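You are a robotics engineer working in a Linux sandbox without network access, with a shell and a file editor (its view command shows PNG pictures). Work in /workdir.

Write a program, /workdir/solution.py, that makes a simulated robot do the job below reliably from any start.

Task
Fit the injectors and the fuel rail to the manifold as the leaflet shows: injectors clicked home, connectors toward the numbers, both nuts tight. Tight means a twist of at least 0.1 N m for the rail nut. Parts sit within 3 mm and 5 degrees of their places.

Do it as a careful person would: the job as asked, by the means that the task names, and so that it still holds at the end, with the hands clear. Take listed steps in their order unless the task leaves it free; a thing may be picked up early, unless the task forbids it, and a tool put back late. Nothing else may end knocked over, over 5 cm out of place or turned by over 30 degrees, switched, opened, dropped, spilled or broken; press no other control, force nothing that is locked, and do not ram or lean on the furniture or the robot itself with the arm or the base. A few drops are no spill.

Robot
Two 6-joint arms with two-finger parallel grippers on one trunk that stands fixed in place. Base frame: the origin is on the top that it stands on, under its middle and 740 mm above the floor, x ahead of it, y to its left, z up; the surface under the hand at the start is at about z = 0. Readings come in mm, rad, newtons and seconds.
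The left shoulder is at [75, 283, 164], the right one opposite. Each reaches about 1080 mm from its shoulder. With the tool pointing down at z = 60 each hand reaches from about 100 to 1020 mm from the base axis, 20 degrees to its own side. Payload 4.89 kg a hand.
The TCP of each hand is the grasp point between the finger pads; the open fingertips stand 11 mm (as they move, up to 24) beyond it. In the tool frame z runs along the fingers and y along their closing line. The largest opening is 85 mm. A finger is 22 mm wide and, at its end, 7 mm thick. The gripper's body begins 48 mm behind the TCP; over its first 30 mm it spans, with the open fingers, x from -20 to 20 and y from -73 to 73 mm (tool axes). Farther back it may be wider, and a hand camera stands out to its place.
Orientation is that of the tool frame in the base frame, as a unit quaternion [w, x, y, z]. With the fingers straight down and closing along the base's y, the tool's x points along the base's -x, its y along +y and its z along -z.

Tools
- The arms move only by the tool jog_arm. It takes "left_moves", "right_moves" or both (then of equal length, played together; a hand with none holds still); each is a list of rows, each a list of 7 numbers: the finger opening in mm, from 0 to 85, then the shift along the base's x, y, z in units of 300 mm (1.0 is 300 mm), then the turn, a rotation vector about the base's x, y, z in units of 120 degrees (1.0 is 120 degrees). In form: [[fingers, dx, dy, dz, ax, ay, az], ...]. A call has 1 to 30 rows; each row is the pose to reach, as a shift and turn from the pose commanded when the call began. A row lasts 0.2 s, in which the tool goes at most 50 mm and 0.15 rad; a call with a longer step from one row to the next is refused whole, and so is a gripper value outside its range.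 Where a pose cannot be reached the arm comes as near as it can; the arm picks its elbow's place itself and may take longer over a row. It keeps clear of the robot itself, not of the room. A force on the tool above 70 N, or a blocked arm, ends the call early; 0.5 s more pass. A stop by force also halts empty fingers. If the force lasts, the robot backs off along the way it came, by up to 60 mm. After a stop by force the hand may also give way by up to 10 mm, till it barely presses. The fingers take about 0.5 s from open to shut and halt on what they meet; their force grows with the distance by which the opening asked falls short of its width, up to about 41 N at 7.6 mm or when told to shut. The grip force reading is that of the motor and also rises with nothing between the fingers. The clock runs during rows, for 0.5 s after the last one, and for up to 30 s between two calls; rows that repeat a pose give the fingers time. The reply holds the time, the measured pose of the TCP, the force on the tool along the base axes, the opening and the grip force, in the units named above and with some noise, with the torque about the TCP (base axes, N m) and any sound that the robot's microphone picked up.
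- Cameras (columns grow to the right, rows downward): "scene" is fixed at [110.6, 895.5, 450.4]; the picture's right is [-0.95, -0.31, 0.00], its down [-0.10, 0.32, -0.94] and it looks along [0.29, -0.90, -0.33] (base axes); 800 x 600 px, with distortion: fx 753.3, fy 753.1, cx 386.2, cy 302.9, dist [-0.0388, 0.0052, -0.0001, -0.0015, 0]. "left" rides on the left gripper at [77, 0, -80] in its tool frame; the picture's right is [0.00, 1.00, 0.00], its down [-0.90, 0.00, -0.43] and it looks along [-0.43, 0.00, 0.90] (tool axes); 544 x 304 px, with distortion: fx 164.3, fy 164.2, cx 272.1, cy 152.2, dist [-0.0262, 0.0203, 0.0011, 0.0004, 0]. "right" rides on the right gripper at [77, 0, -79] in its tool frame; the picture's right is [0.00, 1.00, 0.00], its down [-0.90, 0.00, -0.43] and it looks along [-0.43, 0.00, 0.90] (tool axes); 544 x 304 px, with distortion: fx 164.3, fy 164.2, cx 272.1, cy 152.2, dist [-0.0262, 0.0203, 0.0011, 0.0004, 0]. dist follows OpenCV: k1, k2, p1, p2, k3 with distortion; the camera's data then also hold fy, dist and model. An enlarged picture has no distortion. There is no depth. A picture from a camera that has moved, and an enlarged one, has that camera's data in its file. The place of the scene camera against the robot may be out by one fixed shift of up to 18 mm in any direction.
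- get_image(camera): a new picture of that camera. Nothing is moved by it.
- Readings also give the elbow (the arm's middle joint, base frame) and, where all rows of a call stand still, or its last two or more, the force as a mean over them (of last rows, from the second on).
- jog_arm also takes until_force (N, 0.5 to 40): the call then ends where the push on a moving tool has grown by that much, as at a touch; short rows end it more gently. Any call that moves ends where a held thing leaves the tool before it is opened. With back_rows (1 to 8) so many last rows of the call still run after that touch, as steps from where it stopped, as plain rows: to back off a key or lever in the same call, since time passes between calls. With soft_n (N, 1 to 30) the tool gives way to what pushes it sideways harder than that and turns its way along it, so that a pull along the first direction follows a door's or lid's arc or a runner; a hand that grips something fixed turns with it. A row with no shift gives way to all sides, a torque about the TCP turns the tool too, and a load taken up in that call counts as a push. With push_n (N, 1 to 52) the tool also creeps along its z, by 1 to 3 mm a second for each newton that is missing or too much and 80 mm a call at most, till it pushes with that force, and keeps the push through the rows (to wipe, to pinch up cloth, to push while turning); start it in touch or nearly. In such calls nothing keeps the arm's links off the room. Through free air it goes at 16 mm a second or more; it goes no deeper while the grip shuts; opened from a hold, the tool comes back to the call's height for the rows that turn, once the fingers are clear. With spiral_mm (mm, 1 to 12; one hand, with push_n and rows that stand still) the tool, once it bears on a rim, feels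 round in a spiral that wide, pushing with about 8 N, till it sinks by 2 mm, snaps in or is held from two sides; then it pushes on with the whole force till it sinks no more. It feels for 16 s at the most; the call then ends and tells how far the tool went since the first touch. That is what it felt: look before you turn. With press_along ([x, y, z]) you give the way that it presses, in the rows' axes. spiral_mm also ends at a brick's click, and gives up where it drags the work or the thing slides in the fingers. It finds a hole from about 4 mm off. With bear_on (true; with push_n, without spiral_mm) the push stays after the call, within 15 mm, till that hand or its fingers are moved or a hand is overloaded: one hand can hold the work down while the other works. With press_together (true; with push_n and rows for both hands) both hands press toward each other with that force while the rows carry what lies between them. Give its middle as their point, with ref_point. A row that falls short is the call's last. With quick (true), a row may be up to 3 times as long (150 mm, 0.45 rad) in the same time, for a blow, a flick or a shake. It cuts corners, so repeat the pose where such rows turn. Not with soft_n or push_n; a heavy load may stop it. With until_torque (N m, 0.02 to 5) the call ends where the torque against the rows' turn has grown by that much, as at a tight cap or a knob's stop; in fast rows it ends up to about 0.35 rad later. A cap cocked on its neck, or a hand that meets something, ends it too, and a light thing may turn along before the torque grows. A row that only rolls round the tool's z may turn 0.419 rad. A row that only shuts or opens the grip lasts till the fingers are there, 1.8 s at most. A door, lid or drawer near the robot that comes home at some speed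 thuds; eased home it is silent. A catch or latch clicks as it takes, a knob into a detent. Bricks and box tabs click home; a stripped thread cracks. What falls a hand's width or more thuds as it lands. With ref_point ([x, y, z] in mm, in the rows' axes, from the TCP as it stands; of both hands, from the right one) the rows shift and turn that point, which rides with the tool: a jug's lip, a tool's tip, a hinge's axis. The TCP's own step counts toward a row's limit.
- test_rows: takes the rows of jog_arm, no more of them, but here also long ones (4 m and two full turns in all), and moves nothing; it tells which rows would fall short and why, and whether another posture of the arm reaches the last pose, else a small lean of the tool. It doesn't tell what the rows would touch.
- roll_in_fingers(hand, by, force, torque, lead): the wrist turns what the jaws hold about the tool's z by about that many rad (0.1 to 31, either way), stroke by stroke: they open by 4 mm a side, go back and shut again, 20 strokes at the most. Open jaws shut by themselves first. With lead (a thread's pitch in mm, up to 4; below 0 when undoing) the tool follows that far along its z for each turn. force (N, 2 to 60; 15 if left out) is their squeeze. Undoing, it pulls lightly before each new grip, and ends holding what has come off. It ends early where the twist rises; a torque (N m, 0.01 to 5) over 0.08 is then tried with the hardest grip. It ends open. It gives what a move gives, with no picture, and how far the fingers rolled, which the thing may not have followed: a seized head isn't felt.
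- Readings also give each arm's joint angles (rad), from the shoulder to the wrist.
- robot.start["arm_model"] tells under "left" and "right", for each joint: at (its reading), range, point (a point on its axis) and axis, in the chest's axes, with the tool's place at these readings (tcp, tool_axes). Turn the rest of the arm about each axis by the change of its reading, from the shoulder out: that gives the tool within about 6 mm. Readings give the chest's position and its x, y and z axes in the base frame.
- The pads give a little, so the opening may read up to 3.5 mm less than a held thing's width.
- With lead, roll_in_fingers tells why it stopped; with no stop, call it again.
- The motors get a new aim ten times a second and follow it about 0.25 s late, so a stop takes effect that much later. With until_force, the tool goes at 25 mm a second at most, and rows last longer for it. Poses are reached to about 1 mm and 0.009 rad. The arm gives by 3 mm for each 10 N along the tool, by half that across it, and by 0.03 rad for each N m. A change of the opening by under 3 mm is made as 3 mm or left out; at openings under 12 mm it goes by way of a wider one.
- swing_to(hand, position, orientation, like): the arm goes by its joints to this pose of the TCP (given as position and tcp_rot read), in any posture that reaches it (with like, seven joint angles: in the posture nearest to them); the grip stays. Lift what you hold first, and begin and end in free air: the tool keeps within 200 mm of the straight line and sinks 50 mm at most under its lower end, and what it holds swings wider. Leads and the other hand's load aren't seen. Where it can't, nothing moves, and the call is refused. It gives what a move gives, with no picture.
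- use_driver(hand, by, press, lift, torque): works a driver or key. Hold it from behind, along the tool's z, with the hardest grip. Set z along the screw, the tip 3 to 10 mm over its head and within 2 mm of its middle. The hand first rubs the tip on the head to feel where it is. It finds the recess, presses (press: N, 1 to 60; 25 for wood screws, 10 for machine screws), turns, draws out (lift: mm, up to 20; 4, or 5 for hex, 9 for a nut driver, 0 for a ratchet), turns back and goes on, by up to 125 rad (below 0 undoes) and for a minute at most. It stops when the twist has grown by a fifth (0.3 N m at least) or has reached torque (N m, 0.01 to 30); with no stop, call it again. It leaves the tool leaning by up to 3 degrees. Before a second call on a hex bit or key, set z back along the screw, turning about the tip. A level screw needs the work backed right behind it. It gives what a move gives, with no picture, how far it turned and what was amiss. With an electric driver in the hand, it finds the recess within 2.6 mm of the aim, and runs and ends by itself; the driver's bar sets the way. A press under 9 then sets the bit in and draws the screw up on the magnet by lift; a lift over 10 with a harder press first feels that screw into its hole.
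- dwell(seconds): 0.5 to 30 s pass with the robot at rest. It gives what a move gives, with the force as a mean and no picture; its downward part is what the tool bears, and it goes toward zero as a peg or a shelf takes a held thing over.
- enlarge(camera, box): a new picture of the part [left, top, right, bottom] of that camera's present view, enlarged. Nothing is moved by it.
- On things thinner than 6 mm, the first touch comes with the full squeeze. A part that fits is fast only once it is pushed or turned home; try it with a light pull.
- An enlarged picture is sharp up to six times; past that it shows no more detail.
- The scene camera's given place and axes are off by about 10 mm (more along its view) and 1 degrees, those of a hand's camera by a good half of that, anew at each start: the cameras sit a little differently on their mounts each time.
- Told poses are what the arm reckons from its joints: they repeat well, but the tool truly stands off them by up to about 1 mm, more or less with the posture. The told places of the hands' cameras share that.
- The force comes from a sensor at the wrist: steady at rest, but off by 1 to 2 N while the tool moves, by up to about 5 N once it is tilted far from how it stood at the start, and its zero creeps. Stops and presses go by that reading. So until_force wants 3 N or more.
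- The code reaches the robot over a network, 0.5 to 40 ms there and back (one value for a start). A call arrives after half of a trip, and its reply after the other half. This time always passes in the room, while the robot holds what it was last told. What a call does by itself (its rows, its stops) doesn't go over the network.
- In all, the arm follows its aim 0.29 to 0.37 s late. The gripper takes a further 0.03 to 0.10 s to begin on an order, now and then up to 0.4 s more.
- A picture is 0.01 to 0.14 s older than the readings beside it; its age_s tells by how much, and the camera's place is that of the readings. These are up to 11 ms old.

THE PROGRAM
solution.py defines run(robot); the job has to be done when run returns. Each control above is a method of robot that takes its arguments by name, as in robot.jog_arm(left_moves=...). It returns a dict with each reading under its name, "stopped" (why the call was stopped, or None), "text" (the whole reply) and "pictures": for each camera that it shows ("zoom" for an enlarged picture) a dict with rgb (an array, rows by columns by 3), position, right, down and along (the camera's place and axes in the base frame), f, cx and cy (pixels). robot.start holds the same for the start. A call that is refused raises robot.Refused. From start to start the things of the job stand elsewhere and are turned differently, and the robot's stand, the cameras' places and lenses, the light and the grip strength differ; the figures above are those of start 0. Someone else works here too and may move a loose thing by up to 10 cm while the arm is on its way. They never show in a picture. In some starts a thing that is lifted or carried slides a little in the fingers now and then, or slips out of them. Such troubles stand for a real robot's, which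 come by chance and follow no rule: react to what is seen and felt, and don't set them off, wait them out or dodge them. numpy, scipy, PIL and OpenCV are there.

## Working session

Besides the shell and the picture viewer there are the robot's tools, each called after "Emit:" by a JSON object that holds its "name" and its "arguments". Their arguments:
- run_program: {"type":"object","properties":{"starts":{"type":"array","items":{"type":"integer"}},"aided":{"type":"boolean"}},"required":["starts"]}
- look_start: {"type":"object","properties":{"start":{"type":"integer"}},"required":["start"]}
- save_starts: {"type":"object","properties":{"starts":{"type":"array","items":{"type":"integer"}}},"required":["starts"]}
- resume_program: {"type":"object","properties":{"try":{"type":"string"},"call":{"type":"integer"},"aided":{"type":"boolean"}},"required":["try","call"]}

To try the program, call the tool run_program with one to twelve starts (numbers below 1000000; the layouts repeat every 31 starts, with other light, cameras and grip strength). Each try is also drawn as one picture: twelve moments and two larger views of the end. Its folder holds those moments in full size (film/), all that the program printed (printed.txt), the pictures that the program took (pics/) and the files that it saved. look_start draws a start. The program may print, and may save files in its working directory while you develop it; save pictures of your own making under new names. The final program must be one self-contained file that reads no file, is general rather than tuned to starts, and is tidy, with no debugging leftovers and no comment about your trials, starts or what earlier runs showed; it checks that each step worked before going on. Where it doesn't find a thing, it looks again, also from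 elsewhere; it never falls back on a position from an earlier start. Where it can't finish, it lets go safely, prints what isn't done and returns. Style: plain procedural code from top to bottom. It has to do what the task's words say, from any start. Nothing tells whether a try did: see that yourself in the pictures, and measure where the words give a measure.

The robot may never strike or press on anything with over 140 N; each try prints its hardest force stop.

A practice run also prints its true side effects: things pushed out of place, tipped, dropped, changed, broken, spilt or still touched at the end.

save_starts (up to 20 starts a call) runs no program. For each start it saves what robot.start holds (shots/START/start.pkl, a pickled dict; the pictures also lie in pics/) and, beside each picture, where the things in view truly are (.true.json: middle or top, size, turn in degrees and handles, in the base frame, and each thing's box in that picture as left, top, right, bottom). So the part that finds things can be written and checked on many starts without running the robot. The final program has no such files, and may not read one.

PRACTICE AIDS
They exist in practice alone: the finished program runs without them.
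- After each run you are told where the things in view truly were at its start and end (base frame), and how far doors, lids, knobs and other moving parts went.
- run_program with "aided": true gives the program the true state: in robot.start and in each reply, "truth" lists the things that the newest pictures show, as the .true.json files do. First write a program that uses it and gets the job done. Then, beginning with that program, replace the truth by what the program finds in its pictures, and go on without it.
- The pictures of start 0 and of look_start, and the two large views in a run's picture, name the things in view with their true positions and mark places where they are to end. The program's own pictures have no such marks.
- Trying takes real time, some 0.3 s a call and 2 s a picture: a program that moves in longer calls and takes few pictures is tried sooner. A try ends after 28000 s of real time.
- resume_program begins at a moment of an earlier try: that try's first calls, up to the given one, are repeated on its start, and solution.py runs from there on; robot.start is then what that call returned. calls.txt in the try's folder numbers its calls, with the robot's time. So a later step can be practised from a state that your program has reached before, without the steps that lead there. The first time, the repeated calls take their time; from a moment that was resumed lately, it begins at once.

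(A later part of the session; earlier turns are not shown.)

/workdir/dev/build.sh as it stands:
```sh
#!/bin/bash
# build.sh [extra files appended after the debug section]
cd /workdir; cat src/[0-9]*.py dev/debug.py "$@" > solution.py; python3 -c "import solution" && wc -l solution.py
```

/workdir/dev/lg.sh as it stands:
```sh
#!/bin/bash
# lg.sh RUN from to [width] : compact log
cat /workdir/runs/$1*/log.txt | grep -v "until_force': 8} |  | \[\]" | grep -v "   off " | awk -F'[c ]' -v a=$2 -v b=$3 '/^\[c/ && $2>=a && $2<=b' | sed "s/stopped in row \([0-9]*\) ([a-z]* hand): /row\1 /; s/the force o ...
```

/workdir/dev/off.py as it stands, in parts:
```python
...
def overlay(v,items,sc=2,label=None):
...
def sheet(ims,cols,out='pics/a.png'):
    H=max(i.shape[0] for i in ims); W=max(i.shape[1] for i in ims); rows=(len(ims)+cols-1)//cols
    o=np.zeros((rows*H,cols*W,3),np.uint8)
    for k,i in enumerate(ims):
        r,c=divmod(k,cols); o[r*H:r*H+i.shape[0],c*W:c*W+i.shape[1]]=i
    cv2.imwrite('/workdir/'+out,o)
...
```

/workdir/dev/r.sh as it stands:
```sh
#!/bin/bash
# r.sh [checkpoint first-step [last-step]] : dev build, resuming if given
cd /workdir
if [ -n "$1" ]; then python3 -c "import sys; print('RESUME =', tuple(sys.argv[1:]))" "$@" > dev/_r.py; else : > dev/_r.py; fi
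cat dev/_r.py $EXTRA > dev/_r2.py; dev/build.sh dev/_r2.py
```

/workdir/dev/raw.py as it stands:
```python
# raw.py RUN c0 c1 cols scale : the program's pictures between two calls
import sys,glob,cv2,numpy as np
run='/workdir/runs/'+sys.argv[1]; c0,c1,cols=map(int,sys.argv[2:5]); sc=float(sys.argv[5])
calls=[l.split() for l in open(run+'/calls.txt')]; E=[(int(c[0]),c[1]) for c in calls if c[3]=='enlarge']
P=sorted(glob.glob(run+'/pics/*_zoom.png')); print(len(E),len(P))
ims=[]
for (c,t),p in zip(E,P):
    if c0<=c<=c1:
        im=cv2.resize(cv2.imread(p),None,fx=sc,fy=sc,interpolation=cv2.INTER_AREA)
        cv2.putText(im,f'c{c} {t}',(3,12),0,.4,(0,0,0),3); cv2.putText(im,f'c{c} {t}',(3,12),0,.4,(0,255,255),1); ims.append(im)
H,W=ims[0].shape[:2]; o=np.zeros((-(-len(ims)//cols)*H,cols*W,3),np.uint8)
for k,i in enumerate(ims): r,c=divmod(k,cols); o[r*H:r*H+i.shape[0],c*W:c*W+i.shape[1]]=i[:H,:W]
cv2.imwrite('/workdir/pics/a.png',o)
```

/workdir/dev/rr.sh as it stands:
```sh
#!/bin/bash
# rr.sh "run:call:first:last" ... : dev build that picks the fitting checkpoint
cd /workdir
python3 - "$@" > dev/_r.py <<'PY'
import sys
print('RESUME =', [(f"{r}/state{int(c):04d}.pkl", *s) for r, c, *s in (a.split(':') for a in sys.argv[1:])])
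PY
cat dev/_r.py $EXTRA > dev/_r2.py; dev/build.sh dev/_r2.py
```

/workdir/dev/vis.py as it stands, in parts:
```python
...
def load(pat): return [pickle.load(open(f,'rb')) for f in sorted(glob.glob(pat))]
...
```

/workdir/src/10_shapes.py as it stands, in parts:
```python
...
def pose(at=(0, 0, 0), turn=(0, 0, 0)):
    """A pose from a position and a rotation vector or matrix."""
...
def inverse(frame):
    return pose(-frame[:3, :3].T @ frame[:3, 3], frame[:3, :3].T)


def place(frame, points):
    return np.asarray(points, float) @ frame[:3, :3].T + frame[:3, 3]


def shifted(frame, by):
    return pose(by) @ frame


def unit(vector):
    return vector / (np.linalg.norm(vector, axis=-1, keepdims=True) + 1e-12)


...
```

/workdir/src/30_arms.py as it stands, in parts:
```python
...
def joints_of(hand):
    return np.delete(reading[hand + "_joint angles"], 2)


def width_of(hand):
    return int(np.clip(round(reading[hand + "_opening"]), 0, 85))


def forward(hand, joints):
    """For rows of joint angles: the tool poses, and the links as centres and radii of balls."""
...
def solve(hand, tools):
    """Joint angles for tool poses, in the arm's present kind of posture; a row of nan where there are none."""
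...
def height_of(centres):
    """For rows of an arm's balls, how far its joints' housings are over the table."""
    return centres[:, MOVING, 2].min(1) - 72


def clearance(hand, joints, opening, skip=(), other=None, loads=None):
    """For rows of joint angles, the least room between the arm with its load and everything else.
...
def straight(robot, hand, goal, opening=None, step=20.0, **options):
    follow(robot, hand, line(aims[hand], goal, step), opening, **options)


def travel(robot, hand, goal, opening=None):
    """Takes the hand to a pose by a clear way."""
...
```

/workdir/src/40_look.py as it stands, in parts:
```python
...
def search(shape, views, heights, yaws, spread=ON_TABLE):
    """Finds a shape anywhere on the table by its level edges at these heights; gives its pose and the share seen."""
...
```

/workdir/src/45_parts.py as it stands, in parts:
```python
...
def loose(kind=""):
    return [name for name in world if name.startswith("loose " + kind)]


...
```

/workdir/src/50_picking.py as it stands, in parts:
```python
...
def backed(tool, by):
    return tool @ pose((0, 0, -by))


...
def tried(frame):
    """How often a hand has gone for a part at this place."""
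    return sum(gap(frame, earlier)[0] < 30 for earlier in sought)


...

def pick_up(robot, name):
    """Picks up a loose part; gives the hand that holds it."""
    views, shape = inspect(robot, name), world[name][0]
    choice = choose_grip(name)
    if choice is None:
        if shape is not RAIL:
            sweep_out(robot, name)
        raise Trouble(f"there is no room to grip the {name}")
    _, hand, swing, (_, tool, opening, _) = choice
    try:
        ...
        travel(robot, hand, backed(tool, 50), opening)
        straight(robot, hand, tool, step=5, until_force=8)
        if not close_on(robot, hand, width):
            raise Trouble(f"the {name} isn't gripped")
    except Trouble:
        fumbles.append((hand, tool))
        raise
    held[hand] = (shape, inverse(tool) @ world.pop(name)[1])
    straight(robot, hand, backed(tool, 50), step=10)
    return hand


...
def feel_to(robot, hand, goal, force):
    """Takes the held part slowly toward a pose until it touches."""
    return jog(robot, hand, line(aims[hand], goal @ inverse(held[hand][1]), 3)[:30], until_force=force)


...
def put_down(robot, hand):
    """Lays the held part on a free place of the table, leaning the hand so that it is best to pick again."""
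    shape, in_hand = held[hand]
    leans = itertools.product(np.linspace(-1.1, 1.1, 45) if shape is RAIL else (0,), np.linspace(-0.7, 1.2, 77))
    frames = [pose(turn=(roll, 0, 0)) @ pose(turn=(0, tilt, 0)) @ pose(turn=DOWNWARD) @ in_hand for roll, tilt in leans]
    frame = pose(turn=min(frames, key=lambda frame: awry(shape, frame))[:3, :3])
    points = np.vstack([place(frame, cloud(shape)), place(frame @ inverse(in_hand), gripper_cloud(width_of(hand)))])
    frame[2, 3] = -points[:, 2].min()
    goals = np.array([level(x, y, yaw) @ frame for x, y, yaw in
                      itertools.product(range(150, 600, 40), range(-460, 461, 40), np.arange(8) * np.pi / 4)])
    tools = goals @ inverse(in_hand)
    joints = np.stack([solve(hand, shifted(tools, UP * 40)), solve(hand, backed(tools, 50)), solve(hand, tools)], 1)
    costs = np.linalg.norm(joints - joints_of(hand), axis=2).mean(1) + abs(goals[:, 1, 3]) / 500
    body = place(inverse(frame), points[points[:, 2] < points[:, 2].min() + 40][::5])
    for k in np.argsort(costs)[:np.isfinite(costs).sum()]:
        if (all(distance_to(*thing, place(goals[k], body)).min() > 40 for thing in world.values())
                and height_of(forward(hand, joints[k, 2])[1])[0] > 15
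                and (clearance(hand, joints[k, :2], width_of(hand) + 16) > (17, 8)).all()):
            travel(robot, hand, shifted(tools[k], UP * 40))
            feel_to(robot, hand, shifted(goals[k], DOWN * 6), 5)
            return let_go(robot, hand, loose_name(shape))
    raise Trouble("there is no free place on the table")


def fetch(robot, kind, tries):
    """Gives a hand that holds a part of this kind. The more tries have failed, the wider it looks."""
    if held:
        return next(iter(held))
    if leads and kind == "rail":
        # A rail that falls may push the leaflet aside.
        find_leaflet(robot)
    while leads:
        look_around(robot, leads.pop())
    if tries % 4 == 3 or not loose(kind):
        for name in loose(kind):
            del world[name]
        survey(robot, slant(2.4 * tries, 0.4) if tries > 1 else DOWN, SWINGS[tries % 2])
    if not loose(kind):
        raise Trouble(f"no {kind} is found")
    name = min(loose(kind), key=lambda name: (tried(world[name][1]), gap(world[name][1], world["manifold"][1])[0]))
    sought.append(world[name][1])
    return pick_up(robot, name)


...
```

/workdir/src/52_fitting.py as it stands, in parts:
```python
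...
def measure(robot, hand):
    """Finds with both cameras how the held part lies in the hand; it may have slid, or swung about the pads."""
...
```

```bash
cd /workdir && for f in runs/05[125]*/log.txt; do grep -H -E "\] grip .* (26|19)$" $f | while IFS= read -r l; do echo "$l" | cut -c6-150; c=$(echo "$l" | sed -E 's/.*:\[c([0-9]+) .*/\1/'); awk -F'[c ]' -v a=$c '/^\[c/ && $2>a && $2<=a+10' $f | grep -E "until_force|  off " | sed -E "s/stopped in row ([0-9]+)[^|]*/row\1 /; s/  */ /g" | cut -c1-170 | sed 's/^/      /'; done; done 2>/dev/null | head -70
```

```text
051_start100/log.txt:[c78 t198 r356] grip left -0.7 11.5 [  2.66  20.58  32.04  74.74  65.73 -74.63] 26
      [c80 t201 r358] jog_arm left {'until_force': 8} | | [] [363.7, 319.5, 29.7] F [-0.4, -0.4, -0.1] M [0.04, -0.03, 0.02] op 26.0 0.1
      [c84 t210 r371] jog_arm left {'until_force': 5} | row16 | [] [212.8, 157.6, 29.6] F [-0.9, 0.2, 0.2] M [0.01, -0.11, -0.03] op 13.3 47.8
      [c84 t214 r371] off left [ 0.04 0.29 -4.88 0. -0. -0.18] F [-0.9, 0.2, 0.2]
051_start93/log.txt:[c60 t156 r340] grip right -0.7 11.3 [  1.76  18.16  27.67  55.81 -61.48  70.59] 26
      [c62 t160 r343] jog_arm right {'until_force': 8} | | [] [269.2, 57.6, 26.2] F [-0.4, 0.3, 0.3] M [-0.07, -0.03, 0.01] op 26.0 0.2
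      [c66 t168 r355] jog_arm right {'until_force': 5} | row16 | [] [210.0, 0.1, 28.5] F [-0.5, 1.3, 0.3] M [-0.17, -0.08, 0.06] op 13.3 48.8
      [c66 t171 r355] off right [ 1.82 0.07 -6.15 0.07 -0.19 0.08] F [-0.5, 1.3, 0.3]
051_start94/log.txt:[c62 t176 r479] grip left -0.7 9.6 [ -1.37  16.69  32.14  73.1  -67.34  72.48] 26
      [c64 t187 r485] jog_arm left {'until_force': 8} | | [] [289.0, -27.5, 36.1] F [-0.3, -0.2, 0.2] M [0.02, -0.05, 0.02] op 26.4 0.2
      [c68 t196 r497] jog_arm left {'until_force': 5} | row16 | [] [118.0, 139.6, 27.9] F [-0.4, -0.4, 0.8] M [0.01, -0.05, 0.0] op 13.6 37.0
      [c68 t200 r497] off left [ 0. -0.4 -6.93 -0.23 0. 0.11] F [-0.4, -0.4, 0.8]
051_start96/log.txt:[c62 t181 r499] grip left -0.7 10.3 [ -1.46  16.12  36.29  84.37 -77.06  64.94] 26
      [c64 t192 r506] jog_arm left {'until_force': 8} | | [] [297.1, 43.4, 35.6] F [-0.8, -0.7, 0.4] M [0.08, -0.12, 0.04] op 26.4 0.0
      [c68 t200 r516] jog_arm left {'until_force': 5} | row16 | [] [204.5, 4.9, 27.5] F [-0.6, -0.5, 1.0] M [0.09, -0.08, 0.03] op 13.7 43.5
      [c68 t204 r516] off left [-2.19 -0.42 -6.56 -0.37 -0.07 -0.04] F [-0.6, -0.5, 1.0]
051_start97/log.txt:[c115 t290 r694] grip right -2.2 11.8 [ -1.72  18.05  36.78  84.55 -76.87  65.12] 26
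      [c118 t304 r703] jog_arm right {'until_force': 8} | | [] [113.8, 275.5, 28.0] F [1.3, 0.9, -0.1] M [-0.1, 0.16, 0.04] op 25.9 0.0
      [c122 t312 r711] jog_arm right {'until_force': 5} | row16 | [] [216.0, 234.0, 28.2] F [0.6, 0.5, 0.3] M [-0.04, 0.08, 0.02] op 13.5 50.5
      [c122 t316 r711] off right [-1.25 -0. -5.44 0.27 -0.08 0.13] F [0.6, 0.5, 0.3]
051_start99/log.txt:[c95 t223 r431] grip right 0.1 10.3 [ -1.27  16.7   32.23  66.61  71.88 -65.71] 26
      [c97 t227 r434] jog_arm right {'until_force': 8} | | [] [213.6, 311.2, 25.7] F [-0.1, -0.3, 0.7] M [0.03, 0.01, 0.0] op 26.1 0.0
      [c101 t235 r444] jog_arm right {'until_force': 5} | row16 | [] [367.3, 203.5, 25.2] F [0.4, -0.8, -0.4] M [0.1, 0.05, 0.0] op 13.2 51.4
      [c101 t239 r444] off right [-0.13 -0.57 -4.68 -0.05 -0.05 0.03] F [0.4, -0.8, -0.4]
052_start105/log.txt:[c156 t374 r680] grip right -2.2 10.7 [ -1.51 -16.13  36.26 -84.41 -76.9  -65.09] 26
      [c158 t384 r685] jog_arm right {'until_force': 8} | | [] [137.3, 292.1, 26.8] F [0.8, -0.3, -0.3] M [0.05, 0.1, 0.03] op 25.9 0.1
      [c162 t392 r694] jog_arm right {'until_force': 5} | row15 | [] [189.8, 224.2, 31.4] F [0.5, -0.6, -1.4] M [0.06, 0.05, 0.01] op 13.2 40.5
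      [c162 t396 r694] off right [ -3. 0.2 -10.37 0.19 -0.46 0.22] F [0.5, -0.6, -1.4]
052_start105/log.txt:[c241 t564 r844] grip left -0.7 10.4 [ -1.68  18.1   27.43  62.13 -56.62  79.69] 26
      [c242 t566 r845] off left [1.18 0.56 0.76 0.11 0.21 0.44] F [-0.4, 0.3, 0.5]
      [c243 t566 r846] jog_arm left {'until_force': 8} | | [] [263.4, 414.2, 28.0] F [-0.2, -0.5, 0.5] M [0.08, -0.04, -0.01] op 25.9 0.1
      [c247 t574 r854] jog_arm left {'until_force': 5} | row16 | [] [282.7, 460.6, 27.6] F [-0.4, 0.4, 1.2] M [-0.01, -0.14, 0.02] op 13.7 40.7
      [c247 t578 r854] off left [ 1.22 0.6 -5.01 -0.03 -0.07 0.23] F [-0.4, 0.4, 1.2]
052_start107/log.txt:[c62 t158 r312] grip right 0.1 12.4 [  6.59  17.55  32.04  84.24  58.44 -84.13] 26
      [c64 t165 r317] jog_arm right {'until_force': 8} | | [] [385.5, 211.7, 34.1] F [-0.6, 0.1, 0.2] M [0.0, -0.1, 0.1] op 25.9 0.1
      [c68 t174 r327] jog_arm right {'until_force': 5} | row16 | [] [212.9, 122.9, 28.8] F [0.3, -0.3, 0.8] M [0.05, 0.0, 0.01] op 13.4 36.5
      [c68 t178 r327] off right [-0.39 0.05 -5.98 -0.15 0.06 -0.03] F [0.3, -0.3, 0.8]
052_start108/log.txt:[c189 t412 r567] grip left -0.7 13.2 [  1.73  18.67  32.22  73.63  67.27 -72.91] 19
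      [c191 t416 r570] jog_arm left {'until_force': 8} | | [] [405.2, -10.8, 28.3] F [-0.6, -0.6, 0.5] M [0.1, -0.1, 0.0] op 19.1 0.2
      [c195 t425 r579] jog_arm left {'until_force': 5} | row16 | [] [190.3, 67.9, 28.2] F [0.6, -0.9, 0.5] M [0.07, 0.05, 0.02] op 13.1 45.6
      [c195 t429 r579] off left [-0.1 0.37 -5.15 0.24 0.08 0.16] F [0.6, -0.9, 0.5]
052_start109/log.txt:[c175 t416 r667] grip right 0.1 13.2 [ -2.1   18.06  41.99  95.93 -85.41  56.75] 26
      [c177 t423 r671] jog_arm right {'until_force': 8} | | [] [211.7, 414.7, 28.3] F [-0.6, -0.6, 0.2] M [0.07, -0.06, -0.06] op 26.0 0.0
      [c181 t432 r680] jog_arm right {'until_force': 5} | row16 | [] [470.4, 378.2, 28.5] F [0.0, -0.6, 0.6] M [0.08, -0.01, -0.03] op 13.6 39.0
      [c181 t436 r680] off right [-2.77 -0.4 -4.77 -0.06 0.16 -0.24] F [0.0, -0.6, 0.6]
052_start136/log.txt:[c174 t397 r553] grip left -0.7 10.4 [ -1.67  18.1   27.41  62.06 -56.61  79.67] 26
      [c176 t400 r556] jog_arm left {'until_force': 8} | | [] [263.2, 413.7, 28.2] F [-0.4, -0.5, 0.8] M [0.09, -0.06, -0.02] op 26.0 0.0
      [c180 t408 r563] jog_arm left {'until_force': 5} | row16 | [] [282.7, 460.2, 28.2] F [-0.2, -0.1, 1.3] M [0.02, -0.09, 0.01] op 13.6 47.0
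      [c180 t412 r563] off left [ 1.37 0.2 -5.63 -0.09 0.15 -0.24] F [-0.2, -0.1, 1.3]
052_start138/log.txt:[c62 t177 r328] grip right 0.1 12.4 [  6.68  17.52  32.06  84.5   58.32 -84.33] 26
      [c64 t183 r332] jog_arm right {'until_force': 8} | | [] [384.4, 211.3, 34.0] F [1.2, 2.5, 0.9] M [-0.29, 0.23, -0.21] op 26.0 0.1
      [c68 t192 r341] jog_arm right {'until_force': 5} | row16 | [] [213.0, 163.2, 28.9] F [0.7, 0.2, 0.9] M [0.01, 0.12, -0.01] op 13.6 47.3
      [c68 t196 r341] off right [-0.67 0.21 -6.04 0.12 0.3 0.08] F [0.7, 0.2, 0.9]
055_start310024/log.txt:[c261 t673 r591] grip right 0.1 22.6 [ -4.71  19.11  21.62  55.62 -43.71  92.42] 19
      [c263 t677 r595] jog_arm right {'until_force': 8} | | [] [189.0, 479.5, 30.4] F [-0.9, 0.3, -0.1] M [-0.01, -0.16, 0.01] op 19.2 0.1
      [c265 t683 r597] off right [ 4.99 1. -1.36 -0.47 0.95 -1.26] F [-1.9, 14.5, 2.8]
      [c267 t686 r600] off right [-4.74 0.99 0.63 0.74 -0.66 1.43] F [-0.7, 1.0, 0.1]
      [c269 t687 r602] jog_arm right {'until_force': 5} | row7 | [] [390.1, 482.4, 59.7] F [-0.5, 0.8, -0.5] M [-0.06, -0.12, -0.03] op 13.2 42.5
      [c269 t689 r602] off right [ 15.45 0.19 -28.79 -0.36 -0.32 -0.25] F [-0.5, 0.8, -0.5]
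055_start55/log.txt:[c225 t522 r467] grip left -0.7 14.0 [ -9.38  20.17  32.07  87.35 -55.79  87.15] 26
      [c227 t524 r469] jog_arm left {'until_force': 8} | | [] [233.6, 490.7, 31.1] F [-0.4, -0.5, -0.2] M [0.06, -0.05, 0.01] op 26.0 0.1
      [c231 t533 r476] jog_arm left {'until_force': 5} | row16 | [] [390.4, 452.4, 39.0] F [-0.5, 0.3, -0.6] M [-0.04, -0.1, 0.01] op 13.2 46.4
      [c231 t537 r476] off left [ 0.4 0.44 -5.32 0.08 0.08 0.16] F [-0.5, 0.3, -0.6]
055_start86/log.txt:[c186 t426 r393] grip right 0.1 11.6 [ -1.64  18.11  27.45  62.1  -56.74  79.53] 26
      [c188 t428 r396] jog_arm right {'until_force': 8} | | [] [221.8, 471.2, 28.1] F [0.0, -0.1, -0.8] M [0.02, 0.01, 0.0] op 26.0 0.1
      [c193 t440 r401] off left [ 96.66 -153.98 -19.54 -5.49 -9.08 28.61] F [1.1, 0.3, 0.3]
```

```bash
cd /workdir && python3 - <<'EOF'
import glob,re,numpy as np
rows=[]
for f in sorted(glob.glob('runs/0[45]*/log.txt')):
    t=open(f).read()
    m=re.search(r'\] survey \n((?:   .*\n)+)',t)
    if not m: continue
    items=re.findall(r'   loose (\w+) (\d+) \[\s*([-\d.]+)\s+([-\d.]+)\s+([-\d.]+)',m.group(1))
    n={k:sum(i[0]==k for i in items) for k in('injector','nut','rail')}
    gone=set(re.findall(r"the loose \w+ (\d+) isn't where",t))
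    if n['injector']>4 or n['nut']>2: print(f[5:-8],n,[(i[0][0],round(float(i[2])),round(float(i[3])),'X'*(i[1] in gone)) for i in items if n[i[0]]>{'injector':4,'nut':2,'rail':1}[i[0]]])
    else: rows+=[(float(i[2]),float(i[3])) for i in items]
r=np.array(rows); print(len(r),np.percentile(r,[0,1,50,99,100],axis=0))
EOF
```

```text
044_start48 {'injector': 4, 'nut': 3, 'rail': 1} [('n', 349, -397, ''), ('n', 261, -44, ''), ('n', 655, 89, '')]
044_start64 {'injector': 4, 'nut': 3, 'rail': 1} [('n', 206, 67, ''), ('n', 386, -51, ''), ('n', 347, 228, 'X')]
051_start101 {'injector': 4, 'nut': 3, 'rail': 1} [('n', 241, -155, ''), ('n', 488, -197, ''), ('n', 206, -15, '')]
052_start138 {'injector': 4, 'nut': 3, 'rail': 1} [('n', 208, 378, 'X'), ('n', 408, -187, 'X'), ('n', 491, -33, '')]
055_start310024 {'injector': 6, 'nut': 2, 'rail': 1} [('i', 373, 146, ''), ('i', 182, 128, ''), ('i', 79, 159, ''), ('i', 682, -106, 'X'), ('i', 200, 461, ''), ('i', 698, -230, 'X')]
055_start55 {'injector': 6, 'nut': 2, 'rail': 1} [('i', 179, 129, ''), ('i', 371, 146, ''), ('i', 78, 158, ''), ('i', 681, -107, 'X'), ('i', 182, 462, ''), ('i', 683, -223, '')]
055_start86 {'injector': 5, 'nut': 2, 'rail': 1} [('i', 181, 128, ''), ('i', 371, 146, ''), ('i', 78, 158, ''), ('i', 683, -223, ''), ('i', 182, 456, '')]
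231 [[  61.11  -414.48 ]
 [  82.308 -395.496]
 [ 277.99    89.71 ]
 [ 545.167  569.477]
 [ 575.65   582.06 ]]
```

```bash
cd /workdir && cp -r src dev/src_053 && cat dev/ed.py && python3 - <<'EOF'
import re
p='src/50_picking.py'; s=open(p).read()
def sub(a,b):
    global s
    assert s.count(a)==1,(a,s.count(a)); s=s.replace(a,b)
sub('''def pick_up(robot, name):
''','''def way_out(hand):
    """The direction, between straight back and straight up, in which a hand has the most room to lift its load."""
    def room(way):
        joints = solve(hand, [shifted(aims[hand], way * by) for by in (10, 20, 35, 50)])
        return -np.inf if np.isnan(joints).any() else clearance(hand, joints, width_of(hand)).clip(max=2).sum()

    ways = [unit(share * UP - (1 - share) * aims[hand][:3, 2]) for share in (0, 0.5, 1)]
    return ways[np.argmax([room(way) - rank for rank, way in enumerate(ways)])]


def pick_up(robot, name):
''')
sub('''    straight(robot, hand, backed(tool, 50), step=10)
    return hand
''','''    log('way out', way_out(hand), -tool[:3, 2])
    straight(robot, hand, shifted(tool, way_out(hand) * 50), step=10)
    return hand
''')
sub('''    shape, in_hand = held[hand]
    leans = itertools''','''    if held[hand][0] is INJECTOR:
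        with contextlib.suppress(Trouble):
            measure(robot, hand)
    shape, in_hand = held[hand]
    leans = itertools''')
sub('''    joints = np.stack([solve(hand, shifted(tools, UP * 40)), solve(hand, backed(tools, 50)), solve(hand, tools)], 1)
    costs = np.linalg.norm(joints - joints_of(hand), axis=2).mean(1) + abs(goals[:, 1, 3]) / 500
''','''    stages = shifted(tools, UP * 100), shifted(tools, UP * 40), backed(tools, 50), tools
    joints = np.stack([solve(hand, stage) for stage in stages], 1)
    costs = np.linalg.norm(joints - joints_of(hand), axis=2).mean(1)
    costs += abs(goals[:, 1, 3]) / 500 + (goals[:, 0, 3] - 470).clip(min=0) / 80
''')
sub('''                and height_of(forward(hand, joints[k, 2])[1])[0] > 15
                and (clearance(hand, joints[k, :2], width_of(hand) + 16) > (17, 8)).all()):
            travel(robot, hand, shifted(tools[k], UP * 40))
            feel_to(robot, hand, shifted(goals[k], DOWN * 6), 5)
''','''                and height_of(forward(hand, joints[k, 3])[1])[0] > 15
                and (clearance(hand, joints[k, :3], width_of(hand) + 16) > (17, 17, 8)).all()):
            travel(robot, hand, stages[0][k])
            if not feel_to(robot, hand, shifted(goals[k], UP * 25), 5)["stopped"]:
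                feel_to(robot, hand, shifted(goals[k], DOWN * 6), 5)
''')
sub('''def fetch(robot, kind, tries):
''','''def doubt(name):
    """Ranks a loose part. What is seen at the table's far edge may be something on the floor beyond it."""
    frame = world[name][1]
    return tried(frame) + 3 * (frame[0, 3] > 630), gap(frame, world["manifold"][1])[0]


def fetch(robot, kind, tries):
''')
sub('''    name = min(loose(kind), key=lambda name: (tried(world[name][1]), gap(world[name][1], world["manifold"][1])[0]))
''','''    name = min(loose(kind), key=doubt)
''')
open(p,'w').write(s)
EOF
dev/r.sh
```

```text
def sub(path, old, new, count=1):
    path='/workdir/'+path; s=open(path).read(); assert s.count(old)>=1, (path, old); open(path,'w').write(s.replace(old,new,count))
def cut(path, start, end, new=''):
    path='/workdir/'+path; s=open(path).read(); a=s.index(start); b=s.index(end,a) if end else len(s); open(path,'w').write(s[:a]+new+s[b:])
2133 solution.py
```

```bash
cd /workdir && cat > dev/t43.py <<'EOF'
exec(open('/workdir/dev/off.py').read())
s=pickle.load(open('/workdir/runs/055_start310024/state0232.pkl','rb'))
W=s['world']
for n in [n for n in W if n.startswith('loose inj')]: del W[n]
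del W['injector 4']; W['injector 3']=('INJECTOR',shifted(W['injector 2'][1],(0,-76,0)))
T=pose((214.2,448.3,101.3),Rotation.from_quat([0.376,0.844,0.145,-0.354]).as_matrix())
pads=place(T,(0,0,19)); y=T[:3,1]; z=unit(np.cross(y,UP)); z=z*np.sign(z@T[:3,2])
x=np.cross(UP,z)
F=pose(pads-32*z,np.stack([x,UP,z],1))
print(F)
s['held']={'right':('INJECTOR',inverse(T)@F)}
s['aims']={'right':T,'left':pose((357.1,255.5,481.1),Rotation.from_quat([0.05,0.999,0,0]).as_matrix())}
s['openings']={'right':0,'left':60}; s['leads']=[]; s['calls']=231
pickle.dump(s,open('/workdir/runs/054_start310024/state0231.pkl','wb'))
EOF
python3 dev/t43.py && dev/rr.sh "054_start310024:231:the fourth injector:the fourth injector"
```

```text
[[ -0.74  -0.    -0.68 226.53]
 [ -0.68  -0.     0.74 434.41]
 [ -0.     1.    -0.    87.86]
 [  0.     0.     0.     1.  ]]
2134 solution.py
```

Emit:
{"name": "resume_program", "arguments": {"try": "054_start310024", "call": 231, "aided": true}}

```text
start 310024: the program ran to its end; ended at 709 s after 68 calls; force stops 0; side effects: none; picture: runs/059_start310024/film.png
truly, at the start (base frame, mm): fuel rail middle [449.0, -326.0, 17.0], turned -109.0 degrees; orange injector middle [176.0, 135.0, 10.0], turned 161.0 degrees; orange injector middle [379.0, 145.0, 9.0], turned -5.0 degrees; orange injector middle [80.0, 165.0, 9.0], turned 70.0 degrees; rail nut middle [405.0, -137.0, 7.0], turned -27.0 degrees; rail nut middle [17.0, -102.0, 7.0], turned 45.0 degrees; fuel rail leaflet middle [520.0, 150.0, 133.0], turned -95.0 degrees
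truly, at the end (base frame, mm): fuel rail middle [449.0, -326.0, 17.0], turned -109.0 degrees; orange injector middle [228.0, 194.0, 72.0], turned -90.0 degrees; orange injector middle [228.0, 118.0, 72.0], turned -90.0 degrees; orange injector middle [228.0, -34.0, 72.0], turned -90.0 degrees; orange injector middle [228.0, 42.0, 72.0], turned -90.0 degrees; rail nut middle [405.0, -137.0, 7.0], turned -27.0 degrees; rail nut middle [17.0, -102.0, 7.0], turned 45.0 degrees
the fourth injector: the injector can't be passed on as it is held
the fourth injector: the loose injector 331 isn't where it was
Done.
```

```bash
cd /workdir && dev/lg.sh 059_start310024 0 275 200; python3 dev/raw.py 059_start310024 232 262 4 0.6
```

```text
[c232 t562] measured [ 1.06 0.54 -1.62 -0.41 0.29 -0. ] 0.19 T-me [-10.7 16.3 -34.4] yaw -86.0 tilt 21/90
[c232 t562] measured anew [ -1.12 -7.21 1.52 -15.65 14.96 89.01] 0.3 T-me [-16.9 9.4 -33.2] yaw -86.0 tilt 21/70
[c232 t562] measured anew [ -1.18 -5.34 1.61 -15.59 -16.17 -88.81] 0.27 T-me [-13.7 5.8 -22. ] yaw -86.0 tilt 21/70
[c234 t574] jog_arm right {'until_force': 5} | row16 FORCE | [] [131.5, -139.9, 85.7] F [-0.9, -0.3, 0.1] M [0.09, -0.13, 0.01] op 13.6 42.3
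[c236 t580] TROUBLE the fourth injector the injector can't be passed on as it is held
[c237 t580] jog_arm right {'until_force': 25} | | [] [208.2, -140.7, 164.5] F [-0.6, -0.5, -0.2] M [0.07, -0.09, -0.02] op 32.0 0.1
[c240 t588] TROUBLE the fourth injector the loose injector 331 isn't where it was
[c267 t650] confirm [ 107.45 -139.51 9.56 74.63 -63.1 -69.28] 0.73 0.72 [-0. -0.01 -0. 0.09 -0. 0.07] T-me [ 1. -0.5 0. ] yaw -85.0 tilt 90/90
[c269 t655] confirm [ 107.69 -139.57 9.94 74.31 -63.11 -69.1 ] 0.77 0.86 [ 0.05 0.38 -0.23 -0.17 0.04 0.3 ] T-me [ 0.7 -0.5 -0.4] yaw -85.0 tilt 90/90
[c269 t655] grip right -0.7 0.5 [ -1.28 16.59 -16.89 72.81 -67.41 72.33] 32
[c272 t661] way out [ 0. -0. 1.] [ 0. -0. 1.]
99 22Traceback (most recent call last):
  File "/workdir/dev/raw.py", line 11, in <module>
    H,W=ims[0].shape[:2]; o=np.zeros((-(-len(ims)//cols)*H,cols*W,3),np.uint8)
        ~~~^^^
IndexError: list index out of range
```

```bash
cd /workdir && cat dev/vn.py; python3 dev/vn.py 059_start310024 230 245
```

```text
# vn.py RUN call-from call-to : view numbers
import sys,glob,pickle
run=glob.glob('/workdir/runs/'+sys.argv[1]+'*')[0]
for f in sorted(glob.glob(run+'/v*.pkl')):
    z=pickle.load(open(f,'rb'))
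    if int(sys.argv[2])<=z['call']<=int(sys.argv[3]): print(int(f[-7:-4]), z['call'], z['hand'][0], '/'.join(w for w in z['who'][-4:] if w not in('snap','look')), end='; ')
1 232 r put_down/measure/both_views; 2 240 r pick_up/inspect; 3 243 r look_around/scan; 
```

```bash
cd /workdir && python3 - <<'EOF'
exec(open('/workdir/dev/off.py').read())
ims=[]
for n in (1,2,3,4):
    v=load(f'/workdir/runs/059_start310024/v{n:03d}.pkl'); ims.append(overlay(v,[],1.2,f"{n} c{v['z']['call']}"))
sheet(ims,2)
EOF
```

```text
(no output)
```

View /workdir/pics/a.png

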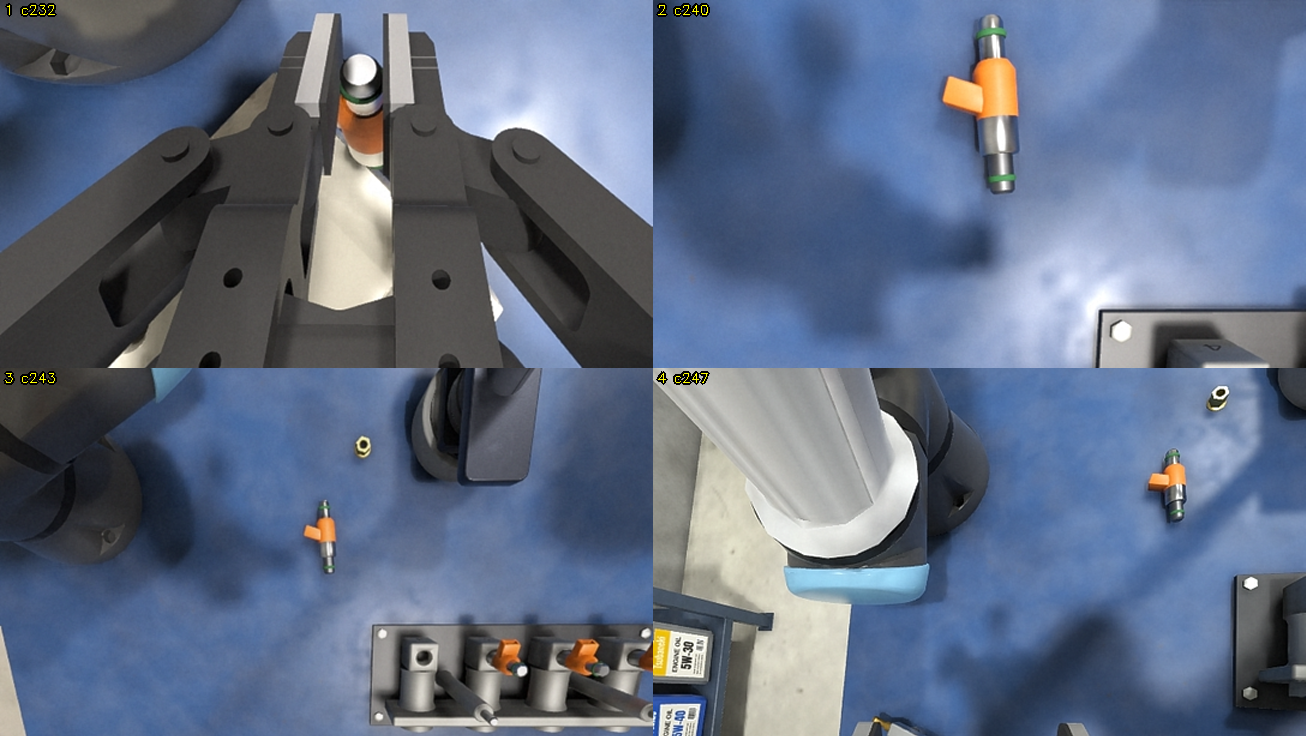

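```bash
cd /workdir && python3 - <<'EOF'
exec(open('dev/ed.py').read())
sub('src/50_picking.py','''    if held[hand][0] is INJECTOR:
        with contextlib.suppress(Trouble):
            measure(robot, hand)
''','')
EOF
rm runs/054_start310024/state0231.pkl; dev/r.sh
```

```text
2130 solution.py
```

Emit:
{"name": "run_program", "arguments": {"starts": [310024,117,148,179,210,241,128,131,140,167,141,143]}}

```text
start 310024: the program ran to its end; ended at 1187 s after 382 calls; force stops 0; side effects: none; picture: runs/060_start310024/film.png
truly, at the start (base frame, mm): fuel rail middle [449.0, -326.0, 17.0], turned -109.0 degrees; orange injector middle [176.0, 135.0, 10.0], turned 161.0 degrees; orange injector middle [379.0, 145.0, 9.0], turned -5.0 degrees; orange injector middle [80.0, 165.0, 9.0], turned 70.0 degrees; rail nut middle [405.0, -137.0, 7.0], turned -27.0 degrees; rail nut middle [17.0, -102.0, 7.0], turned 45.0 degrees; fuel rail leaflet middle [520.0, 150.0, 133.0], turned -95.0 degrees
truly, at the end (base frame, mm): fuel rail middle [449.0, -326.0, 17.0], turned -109.0 degrees; orange injector middle [228.0, 194.0, 72.0], turned -90.0 degrees; orange injector middle [228.0, 118.0, 72.0], turned -90.0 degrees; orange injector middle [166.0, 447.0, 9.0], turned -119.0 degrees; orange injector middle [228.0, 42.0, 72.0], turned -90.0 degrees; rail nut middle [405.0, -137.0, 7.0], turned -27.0 degrees; rail nut middle [17.0, -102.0, 7.0], turned 45.0 degrees
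the fourth injector: there is no room to grip the loose injector 5
the fourth injector: the loose injector 4 isn't where it was
the fourth injector: the loose injector 6 isn't where it was
the fourth injector: there is no room to grip the loose injector 13
the fourth injector: there is no room to grip the loose injector 14
the fourth injector: the right hand finds no place to look from
the fourth injector: the right hand finds no place to look from
the fourth injector: the right hand finds no place to look from
the fourth injector: the right hand finds no place to look from
the fourth injector: the right hand finds no place to look from
the fourth injector: the right hand finds no place to look from
the fourth injector: the right hand finds no place to look from
the fourth injector: the right hand finds no place to look from
the fourth injector: the right hand finds no place to look from
the fourth injector: the right hand finds no place to look from
the fourth injector: the right hand finds no place to look from
the fourth injector: the right hand finds no place to look from
the fourth injector: the right hand finds no place to look from
the fourth injector: the right hand finds no place to look from
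the fourth injector: the loose injector 19 isn't where it was
Not done: the fourth injector, the rail, the first nut, the second nut, trying the first nut again, the last look

start 117: the program ran to its end; ended at 1232 s after 422 calls; force stops 0; side effects: none; picture: runs/060_start117/film.png
truly, at the start (base frame, mm): fuel rail middle [449.0, -326.0, 17.0], turned -109.0 degrees; orange injector middle [176.0, 135.0, 10.0], turned 161.0 degrees; orange injector middle [379.0, 145.0, 9.0], turned -5.0 degrees; orange injector middle [196.0, 456.0, 9.0], turned -137.0 degrees; orange injector middle [80.0, 165.0, 9.0], turned 70.0 degrees; rail nut middle [405.0, -137.0, 7.0], turned -27.0 degrees; rail nut middle [17.0, -102.0, 7.0], turned 45.0 degrees; fuel rail leaflet middle [520.0, 150.0, 133.0], turned -95.0 degrees
truly, at the end (base frame, mm): fuel rail middle [449.0, -326.0, 17.0], turned -109.0 degrees; orange injector middle [228.0, 194.0, 72.0], turned -91.0 degrees; orange injector middle [228.0, 118.0, 72.0], turned -90.0 degrees; orange injector middle [228.0, 42.0, 72.0], turned -90.0 degrees; rail nut middle [405.0, -137.0, 7.0], turned -27.0 degrees; rail nut middle [17.0, -102.0, 7.0], turned 45.0 degrees
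the fourth injector: there is no room to grip the loose injector 5
the fourth injector: the loose injector 4 isn't where it was
the fourth injector: there is no room to grip the loose injector 12
the fourth injector: there is no room to grip the loose injector 15
the fourth injector: the loose injector 14 isn't where it was
the fourth injector: the loose injector 16 isn't where it was
the fourth injector: the loose injector 17 isn't where it was
the fourth injector: the loose injector 19 isn't where it was
the fourth injector: the loose injector 18 isn't where it was
the fourth injector: the right hand finds no place to look from
the fourth injector: the loose injector 20 isn't where it was
the fourth injector: the loose injector 21 isn't where it was
the fourth injector: the right hand finds no place to look from
the fourth injector: the right hand finds no place to look from
the fourth injector: the right hand finds no place to look from
the fourth injector: the loose injector 23 isn't where it was
the fourth injector: the right hand finds no place to look from
the fourth injector: the right hand finds no place to look from
the fourth injector: the right hand finds no place to look from
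the fourth injector: the loose injector 25 isn't where it was
Not done: the fourth injector, the rail, the first nut, the second nut, trying the first nut again, the last look

start 148: the program ran to its end; ended at 1169 s after 391 calls; force stops 0; side effects: none; picture: runs/060_start148/film.png
truly, at the start (base frame, mm): fuel rail middle [449.0, -326.0, 17.0], turned -109.0 degrees; orange injector middle [176.0, 135.0, 10.0], turned 161.0 degrees; orange injector middle [379.0, 145.0, 9.0], turned -5.0 degrees; orange injector middle [196.0, 456.0, 9.0], turned -137.0 degrees; orange injector middle [80.0, 165.0, 9.0], turned 70.0 degrees; rail nut middle [405.0, -137.0, 7.0], turned -27.0 degrees; rail nut middle [17.0, -102.0, 7.0], turned 45.0 degrees; fuel rail leaflet middle [520.0, 150.0, 133.0], turned -95.0 degrees
truly, at the end (base frame, mm): fuel rail middle [254.0, 69.0, 113.0], turned -90.0 degrees; orange injector middle [228.0, 194.0, 72.0], turned -90.0 degrees; orange injector middle [228.0, -34.0, 72.0], turned -90.0 degrees; orange injector middle [228.0, 42.0, 72.0], turned -90.0 degrees; orange injector middle [228.0, 118.0, 72.0], turned -91.0 degrees; rail nut middle [271.0, 156.0, 137.0], turned 67.0 degrees; fuel rail leaflet middle [520.0, 150.0, 133.0], turned -95.0 degrees
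the fourth injector: the right hand stopped short: None
the fourth injector: there is no room to grip the loose injector 6
the fourth injector: the injector can't be passed on as it is held
Done.

start 179: the program ran to its end; ended at 946 s after 341 calls; force stops 0; side effects: none; picture: runs/060_start179/film.png
truly, at the start (base frame, mm): fuel rail middle [449.0, -326.0, 17.0], turned -109.0 degrees; orange injector middle [176.0, 135.0, 10.0], turned 161.0 degrees; orange injector middle [379.0, 145.0, 9.0], turned -5.0 degrees; orange injector middle [80.0, 165.0, 9.0], turned 70.0 degrees; rail nut middle [405.0, -137.0, 7.0], turned -27.0 degrees; rail nut middle [17.0, -102.0, 7.0], turned 45.0 degrees; fuel rail leaflet middle [520.0, 150.0, 133.0], turned -95.0 degrees
truly, at the end (base frame, mm): fuel rail middle [254.0, 69.0, 113.0], turned -90.0 degrees; orange injector middle [228.0, 194.0, 72.0], turned -91.0 degrees; orange injector middle [228.0, 118.0, 72.0], turned -90.0 degrees; orange injector middle [228.0, -34.0, 72.0], turned -90.0 degrees; orange injector middle [228.0, 42.0, 72.0], turned -90.0 degrees; rail nut middle [271.0, 156.0, 137.0], turned 9.0 degrees; rail nut middle [271.0, 4.0, 137.0], turned 69.0 degrees; fuel rail leaflet middle [520.0, 150.0, 133.0], turned -95.0 degrees
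the fourth injector: the injector can't be passed on as it is held
Done.

start 210: the program ran to its end; ended at 1129 s after 365 calls; force stops 0; side effects: none; picture: runs/060_start210/film.png
truly, at the start (base frame, mm): fuel rail middle [449.0, -326.0, 17.0], turned -109.0 degrees; orange injector middle [176.0, 135.0, 10.0], turned 161.0 degrees; orange injector middle [379.0, 145.0, 9.0], turned -5.0 degrees; orange injector middle [196.0, 456.0, 9.0], turned -137.0 degrees; orange injector middle [80.0, 165.0, 9.0], turned 70.0 degrees; rail nut middle [405.0, -137.0, 7.0], turned -27.0 degrees; rail nut middle [17.0, -102.0, 7.0], turned 45.0 degrees; fuel rail leaflet middle [520.0, 150.0, 133.0], turned -95.0 degrees
truly, at the end (base frame, mm): fuel rail middle [254.0, 69.0, 113.0], turned -90.0 degrees; orange injector middle [228.0, 194.0, 72.0], turned -90.0 degrees; orange injector middle [228.0, -34.0, 72.0], turned -90.0 degrees; orange injector middle [228.0, 42.0, 72.0], turned -90.0 degrees; orange injector middle [228.0, 118.0, 72.0], turned -90.0 degrees; rail nut middle [271.0, 156.0, 137.0], turned 68.0 degrees; rail nut middle [271.0, 4.0, 137.0], turned 70.0 degrees; fuel rail leaflet middle [520.0, 150.0, 133.0], turned -95.0 degrees
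the fourth injector: there is no room to grip the loose injector 4
the fourth injector: the injector can't be passed on as it is held
Done.

start 241: the program ran to its end; ended at 1242 s after 429 calls; force stops 0; side effects: none; picture: runs/060_start241/film.png
truly, at the start (base frame, mm): fuel rail middle [449.0, -326.0, 17.0], turned -109.0 degrees; orange injector middle [176.0, 135.0, 10.0], turned 161.0 degrees; orange injector middle [379.0, 145.0, 9.0], turned -5.0 degrees; orange injector middle [196.0, 456.0, 9.0], turned -137.0 degrees; rail nut middle [405.0, -137.0, 7.0], turned -27.0 degrees; fuel rail leaflet middle [520.0, 150.0, 133.0], turned -95.0 degrees
truly, at the end (base frame, mm): fuel rail middle [254.0, 69.0, 113.0], turned -90.0 degrees; orange injector middle [228.0, 194.0, 72.0], turned -91.0 degrees; orange injector middle [228.0, 118.0, 72.0], turned -90.0 degrees; orange injector middle [228.0, -34.0, 72.0], turned -90.0 degrees; orange injector middle [228.0, 42.0, 72.0], turned -90.0 degrees; rail nut middle [271.0, 4.0, 137.0], turned 70.0 degrees; rail nut middle [271.0, 156.0, 137.0], turned 66.0 degrees; fuel rail leaflet middle [520.0, 150.0, 133.0], turned -95.0 degrees
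making room: the loose nut 8 isn't where it was
the fourth injector: there is no room to grip the loose injector 5
the fourth injector: the loose injector 4 isn't where it was
the fourth injector: the injector can't be passed on as it is held
the first nut: the part has moved
the second nut: the loose nut 6 isn't where it was
Done.

start 128: the program ran to its end; ended at 1032 s after 348 calls; force stops 0; side effects: none; picture: runs/060_start128/film.png
truly, at the start (base frame, mm): fuel rail middle [437.0, -241.0, 17.0], turned -102.0 degrees; orange injector middle [455.0, 197.0, 10.0], turned 3.0 degrees; orange injector middle [276.0, 416.0, 9.0], turned -1.0 degrees; orange injector middle [230.0, 119.0, 9.0], turned -3.0 degrees; rail nut middle [307.0, -250.0, 7.0], turned -100.0 degrees; rail nut middle [218.0, 2.0, 7.0], turned 123.0 degrees; fuel rail leaflet middle [630.0, 27.0, 133.0], turned -93.0 degrees
truly, at the end (base frame, mm): fuel rail middle [354.0, 19.0, 113.0], turned -90.0 degrees; orange injector middle [328.0, -8.0, 72.0], turned -90.0 degrees; orange injector middle [328.0, 68.0, 72.0], turned -90.0 degrees; orange injector middle [328.0, -84.0, 72.0], turned -90.0 degrees; orange injector middle [328.0, 144.0, 72.0], turned -90.0 degrees; rail nut middle [371.0, -46.0, 137.0], turned 11.0 degrees; rail nut middle [371.0, 106.0, 137.0], turned -172.0 degrees; fuel rail leaflet middle [630.0, 27.0, 133.0], turned -93.0 degrees
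the third injector: the injector can't be passed on as it is held
Done.

start 131: the program ran to its end; ended at 1049 s after 369 calls; force stops 0; side effects: none; picture: runs/060_start131/film.png
truly, at the start (base frame, mm): fuel rail middle [239.0, -259.0, 17.0], turned -153.0 degrees; orange injector middle [200.0, 288.0, 9.0], turned 85.0 degrees; orange injector middle [359.0, 294.0, 17.0], turned 70.0 degrees; orange injector middle [259.0, 322.0, 9.0], turned 139.0 degrees; orange injector middle [212.0, 365.0, 9.0], turned 48.0 degrees; rail nut middle [473.0, 84.0, 7.0], turned -108.0 degrees; rail nut middle [224.0, 80.0, 7.0], turned 41.0 degrees; fuel rail leaflet middle [634.0, 112.0, 133.0], turned -80.0 degrees
truly, at the end (base frame, mm): fuel rail middle [354.0, 119.0, 113.0], turned -90.0 degrees; orange injector middle [328.0, 168.0, 72.0], turned -90.0 degrees; orange injector middle [328.0, 16.0, 72.0], turned -91.0 degrees; orange injector middle [328.0, 244.0, 72.0], turned -90.0 degrees; orange injector middle [328.0, 92.0, 72.0], turned -90.0 degrees; rail nut middle [371.0, 54.0, 137.0], turned -52.0 degrees; rail nut middle [371.0, 206.0, 137.0], turned 66.0 degrees; fuel rail leaflet middle [634.0, 112.0, 133.0], turned -80.0 degrees
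the second injector: the part has slipped out of the right hand
the fourth injector: the injector can't be passed on as it is held
Done.

start 140: the program ran to its end; ended at 1017 s after 349 calls; force stops 0; side effects: none; picture: runs/060_start140/film.png
truly, at the start (base frame, mm): fuel rail middle [430.0, -201.0, 17.0], turned 179.0 degrees; orange injector middle [258.0, 243.0, 9.0], turned 37.0 degrees; orange injector middle [228.0, 56.0, 9.0], turned 28.0 degrees; orange injector middle [202.0, 457.0, 9.0], turned 23.0 degrees; orange injector middle [260.0, 53.0, 9.0], turned 4.0 degrees; rail nut middle [233.0, -130.0, 7.0], turned 57.0 degrees; rail nut middle [351.0, -73.0, 7.0], turned 156.0 degrees; fuel rail leaflet middle [605.0, 235.0, 133.0], turned -101.0 degrees
truly, at the end (base frame, mm): fuel rail middle [354.0, 119.0, 113.0], turned -90.0 degrees; orange injector middle [328.0, 168.0, 72.0], turned -91.0 degrees; orange injector middle [328.0, 16.0, 72.0], turned -90.0 degrees; orange injector middle [328.0, 92.0, 72.0], turned -91.0 degrees; orange injector middle [328.0, 244.0, 72.0], turned -90.0 degrees; rail nut middle [371.0, 54.0, 137.0], turned 130.0 degrees; rail nut middle [371.0, 206.0, 137.0], turned -172.0 degrees
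the fourth injector: the injector can't be passed on as it is held
Done.

start 167: the program ran to its end; ended at 1004 s after 351 calls; force stops 0; side effects: none; picture: runs/060_start167/film.png
truly, at the start (base frame, mm): fuel rail middle [421.0, -344.0, 17.0], turned 150.0 degrees; orange injector middle [288.0, 398.0, 9.0], turned -108.0 degrees; orange injector middle [205.0, 300.0, 9.0], turned 41.0 degrees; orange injector middle [235.0, 110.0, 9.0], turned -18.0 degrees; orange injector middle [452.0, 108.0, 11.0], turned 58.0 degrees; rail nut middle [311.0, -149.0, 7.0], turned -84.0 degrees; rail nut middle [475.0, 47.0, 7.0], turned 150.0 degrees; fuel rail leaflet middle [649.0, 181.0, 133.0], turned -96.0 degrees
truly, at the end (base frame, mm): fuel rail middle [354.0, 19.0, 113.0], turned -90.0 degrees; orange injector middle [328.0, -84.0, 72.0], turned -91.0 degrees; orange injector middle [328.0, -8.0, 72.0], turned -90.0 degrees; orange injector middle [328.0, 144.0, 72.0], turned -90.0 degrees; orange injector middle [328.0, 68.0, 72.0], turned -90.0 degrees; rail nut middle [371.0, -46.0, 137.0], turned -112.0 degrees; rail nut middle [371.0, 106.0, 137.0], turned -172.0 degrees
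the fourth injector: the injector can't be passed on as it is held
Done.

start 141: the program ran to its end; ended at 960 s after 334 calls; force stops 0; side effects: none; picture: runs/060_start141/film.png
truly, at the start (base frame, mm): fuel rail middle [155.0, -185.0, 17.0], turned 73.0 degrees; orange injector middle [451.0, -12.0, 9.0], turned -155.0 degrees; orange injector middle [146.0, 25.0, 9.0], turned -97.0 degrees; orange injector middle [465.0, 100.0, 9.0], turned -23.0 degrees; orange injector middle [213.0, 47.0, 9.0], turned 179.0 degrees; rail nut middle [350.0, -397.0, 7.0], turned -77.0 degrees; rail nut middle [263.0, -44.0, 7.0], turned -143.0 degrees; fuel rail leaflet middle [650.0, -26.0, 133.0], turned -91.0 degrees
truly, at the end (base frame, mm): fuel rail middle [354.0, -32.0, 113.0], turned -90.0 degrees; orange injector middle [328.0, -134.0, 72.0], turned -90.0 degrees; orange injector middle [328.0, -58.0, 72.0], turned -90.0 degrees; orange injector middle [328.0, 18.0, 72.0], turned -90.0 degrees; orange injector middle [328.0, 94.0, 72.0], turned -91.0 degrees; rail nut middle [371.0, -96.0, 137.0], turned -111.0 degrees; rail nut middle [371.0, 56.0, 137.0], turned 128.0 degrees; fuel rail leaflet middle [650.0, -26.0, 133.0], turned -91.0 degrees
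the second injector: the loose injector 1 isn't where it was
Done.

start 143: the program ran to its end; ended at 964 s after 351 calls; force stops 0; side effects: none; picture: runs/060_start143/film.png
truly, at the start (base frame, mm): fuel rail middle [176.0, -103.0, 17.0], turned -72.0 degrees; orange injector middle [456.0, 323.0, 9.0], turned -119.0 degrees; orange injector middle [163.0, 116.0, 9.0], turned 80.0 degrees; orange injector middle [454.0, 229.0, 9.0], turned -101.0 degrees; orange injector middle [153.0, 193.0, 9.0], turned -130.0 degrees; rail nut middle [230.0, 85.0, 7.0], turned -161.0 degrees; rail nut middle [525.0, -188.0, 7.0], turned -118.0 degrees; fuel rail leaflet middle [622.0, 112.0, 133.0], turned -89.0 degrees
truly, at the end (base frame, mm): fuel rail middle [354.0, 19.0, 113.0], turned -90.0 degrees; orange injector middle [328.0, 68.0, 72.0], turned -90.0 degrees; orange injector middle [328.0, -84.0, 72.0], turned -90.0 degrees; orange injector middle [328.0, -8.0, 72.0], turned -90.0 degrees; orange injector middle [328.0, 144.0, 72.0], turned -89.0 degrees; rail nut middle [371.0, 106.0, 137.0], turned -111.0 degrees; rail nut middle [371.0, -46.0, 137.0], turned 13.0 degrees; fuel rail leaflet middle [622.0, 112.0, 133.0], turned -89.0 degrees
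the third injector: the part has moved
the fourth injector: the loose injector 1 isn't where it was
Done.
```

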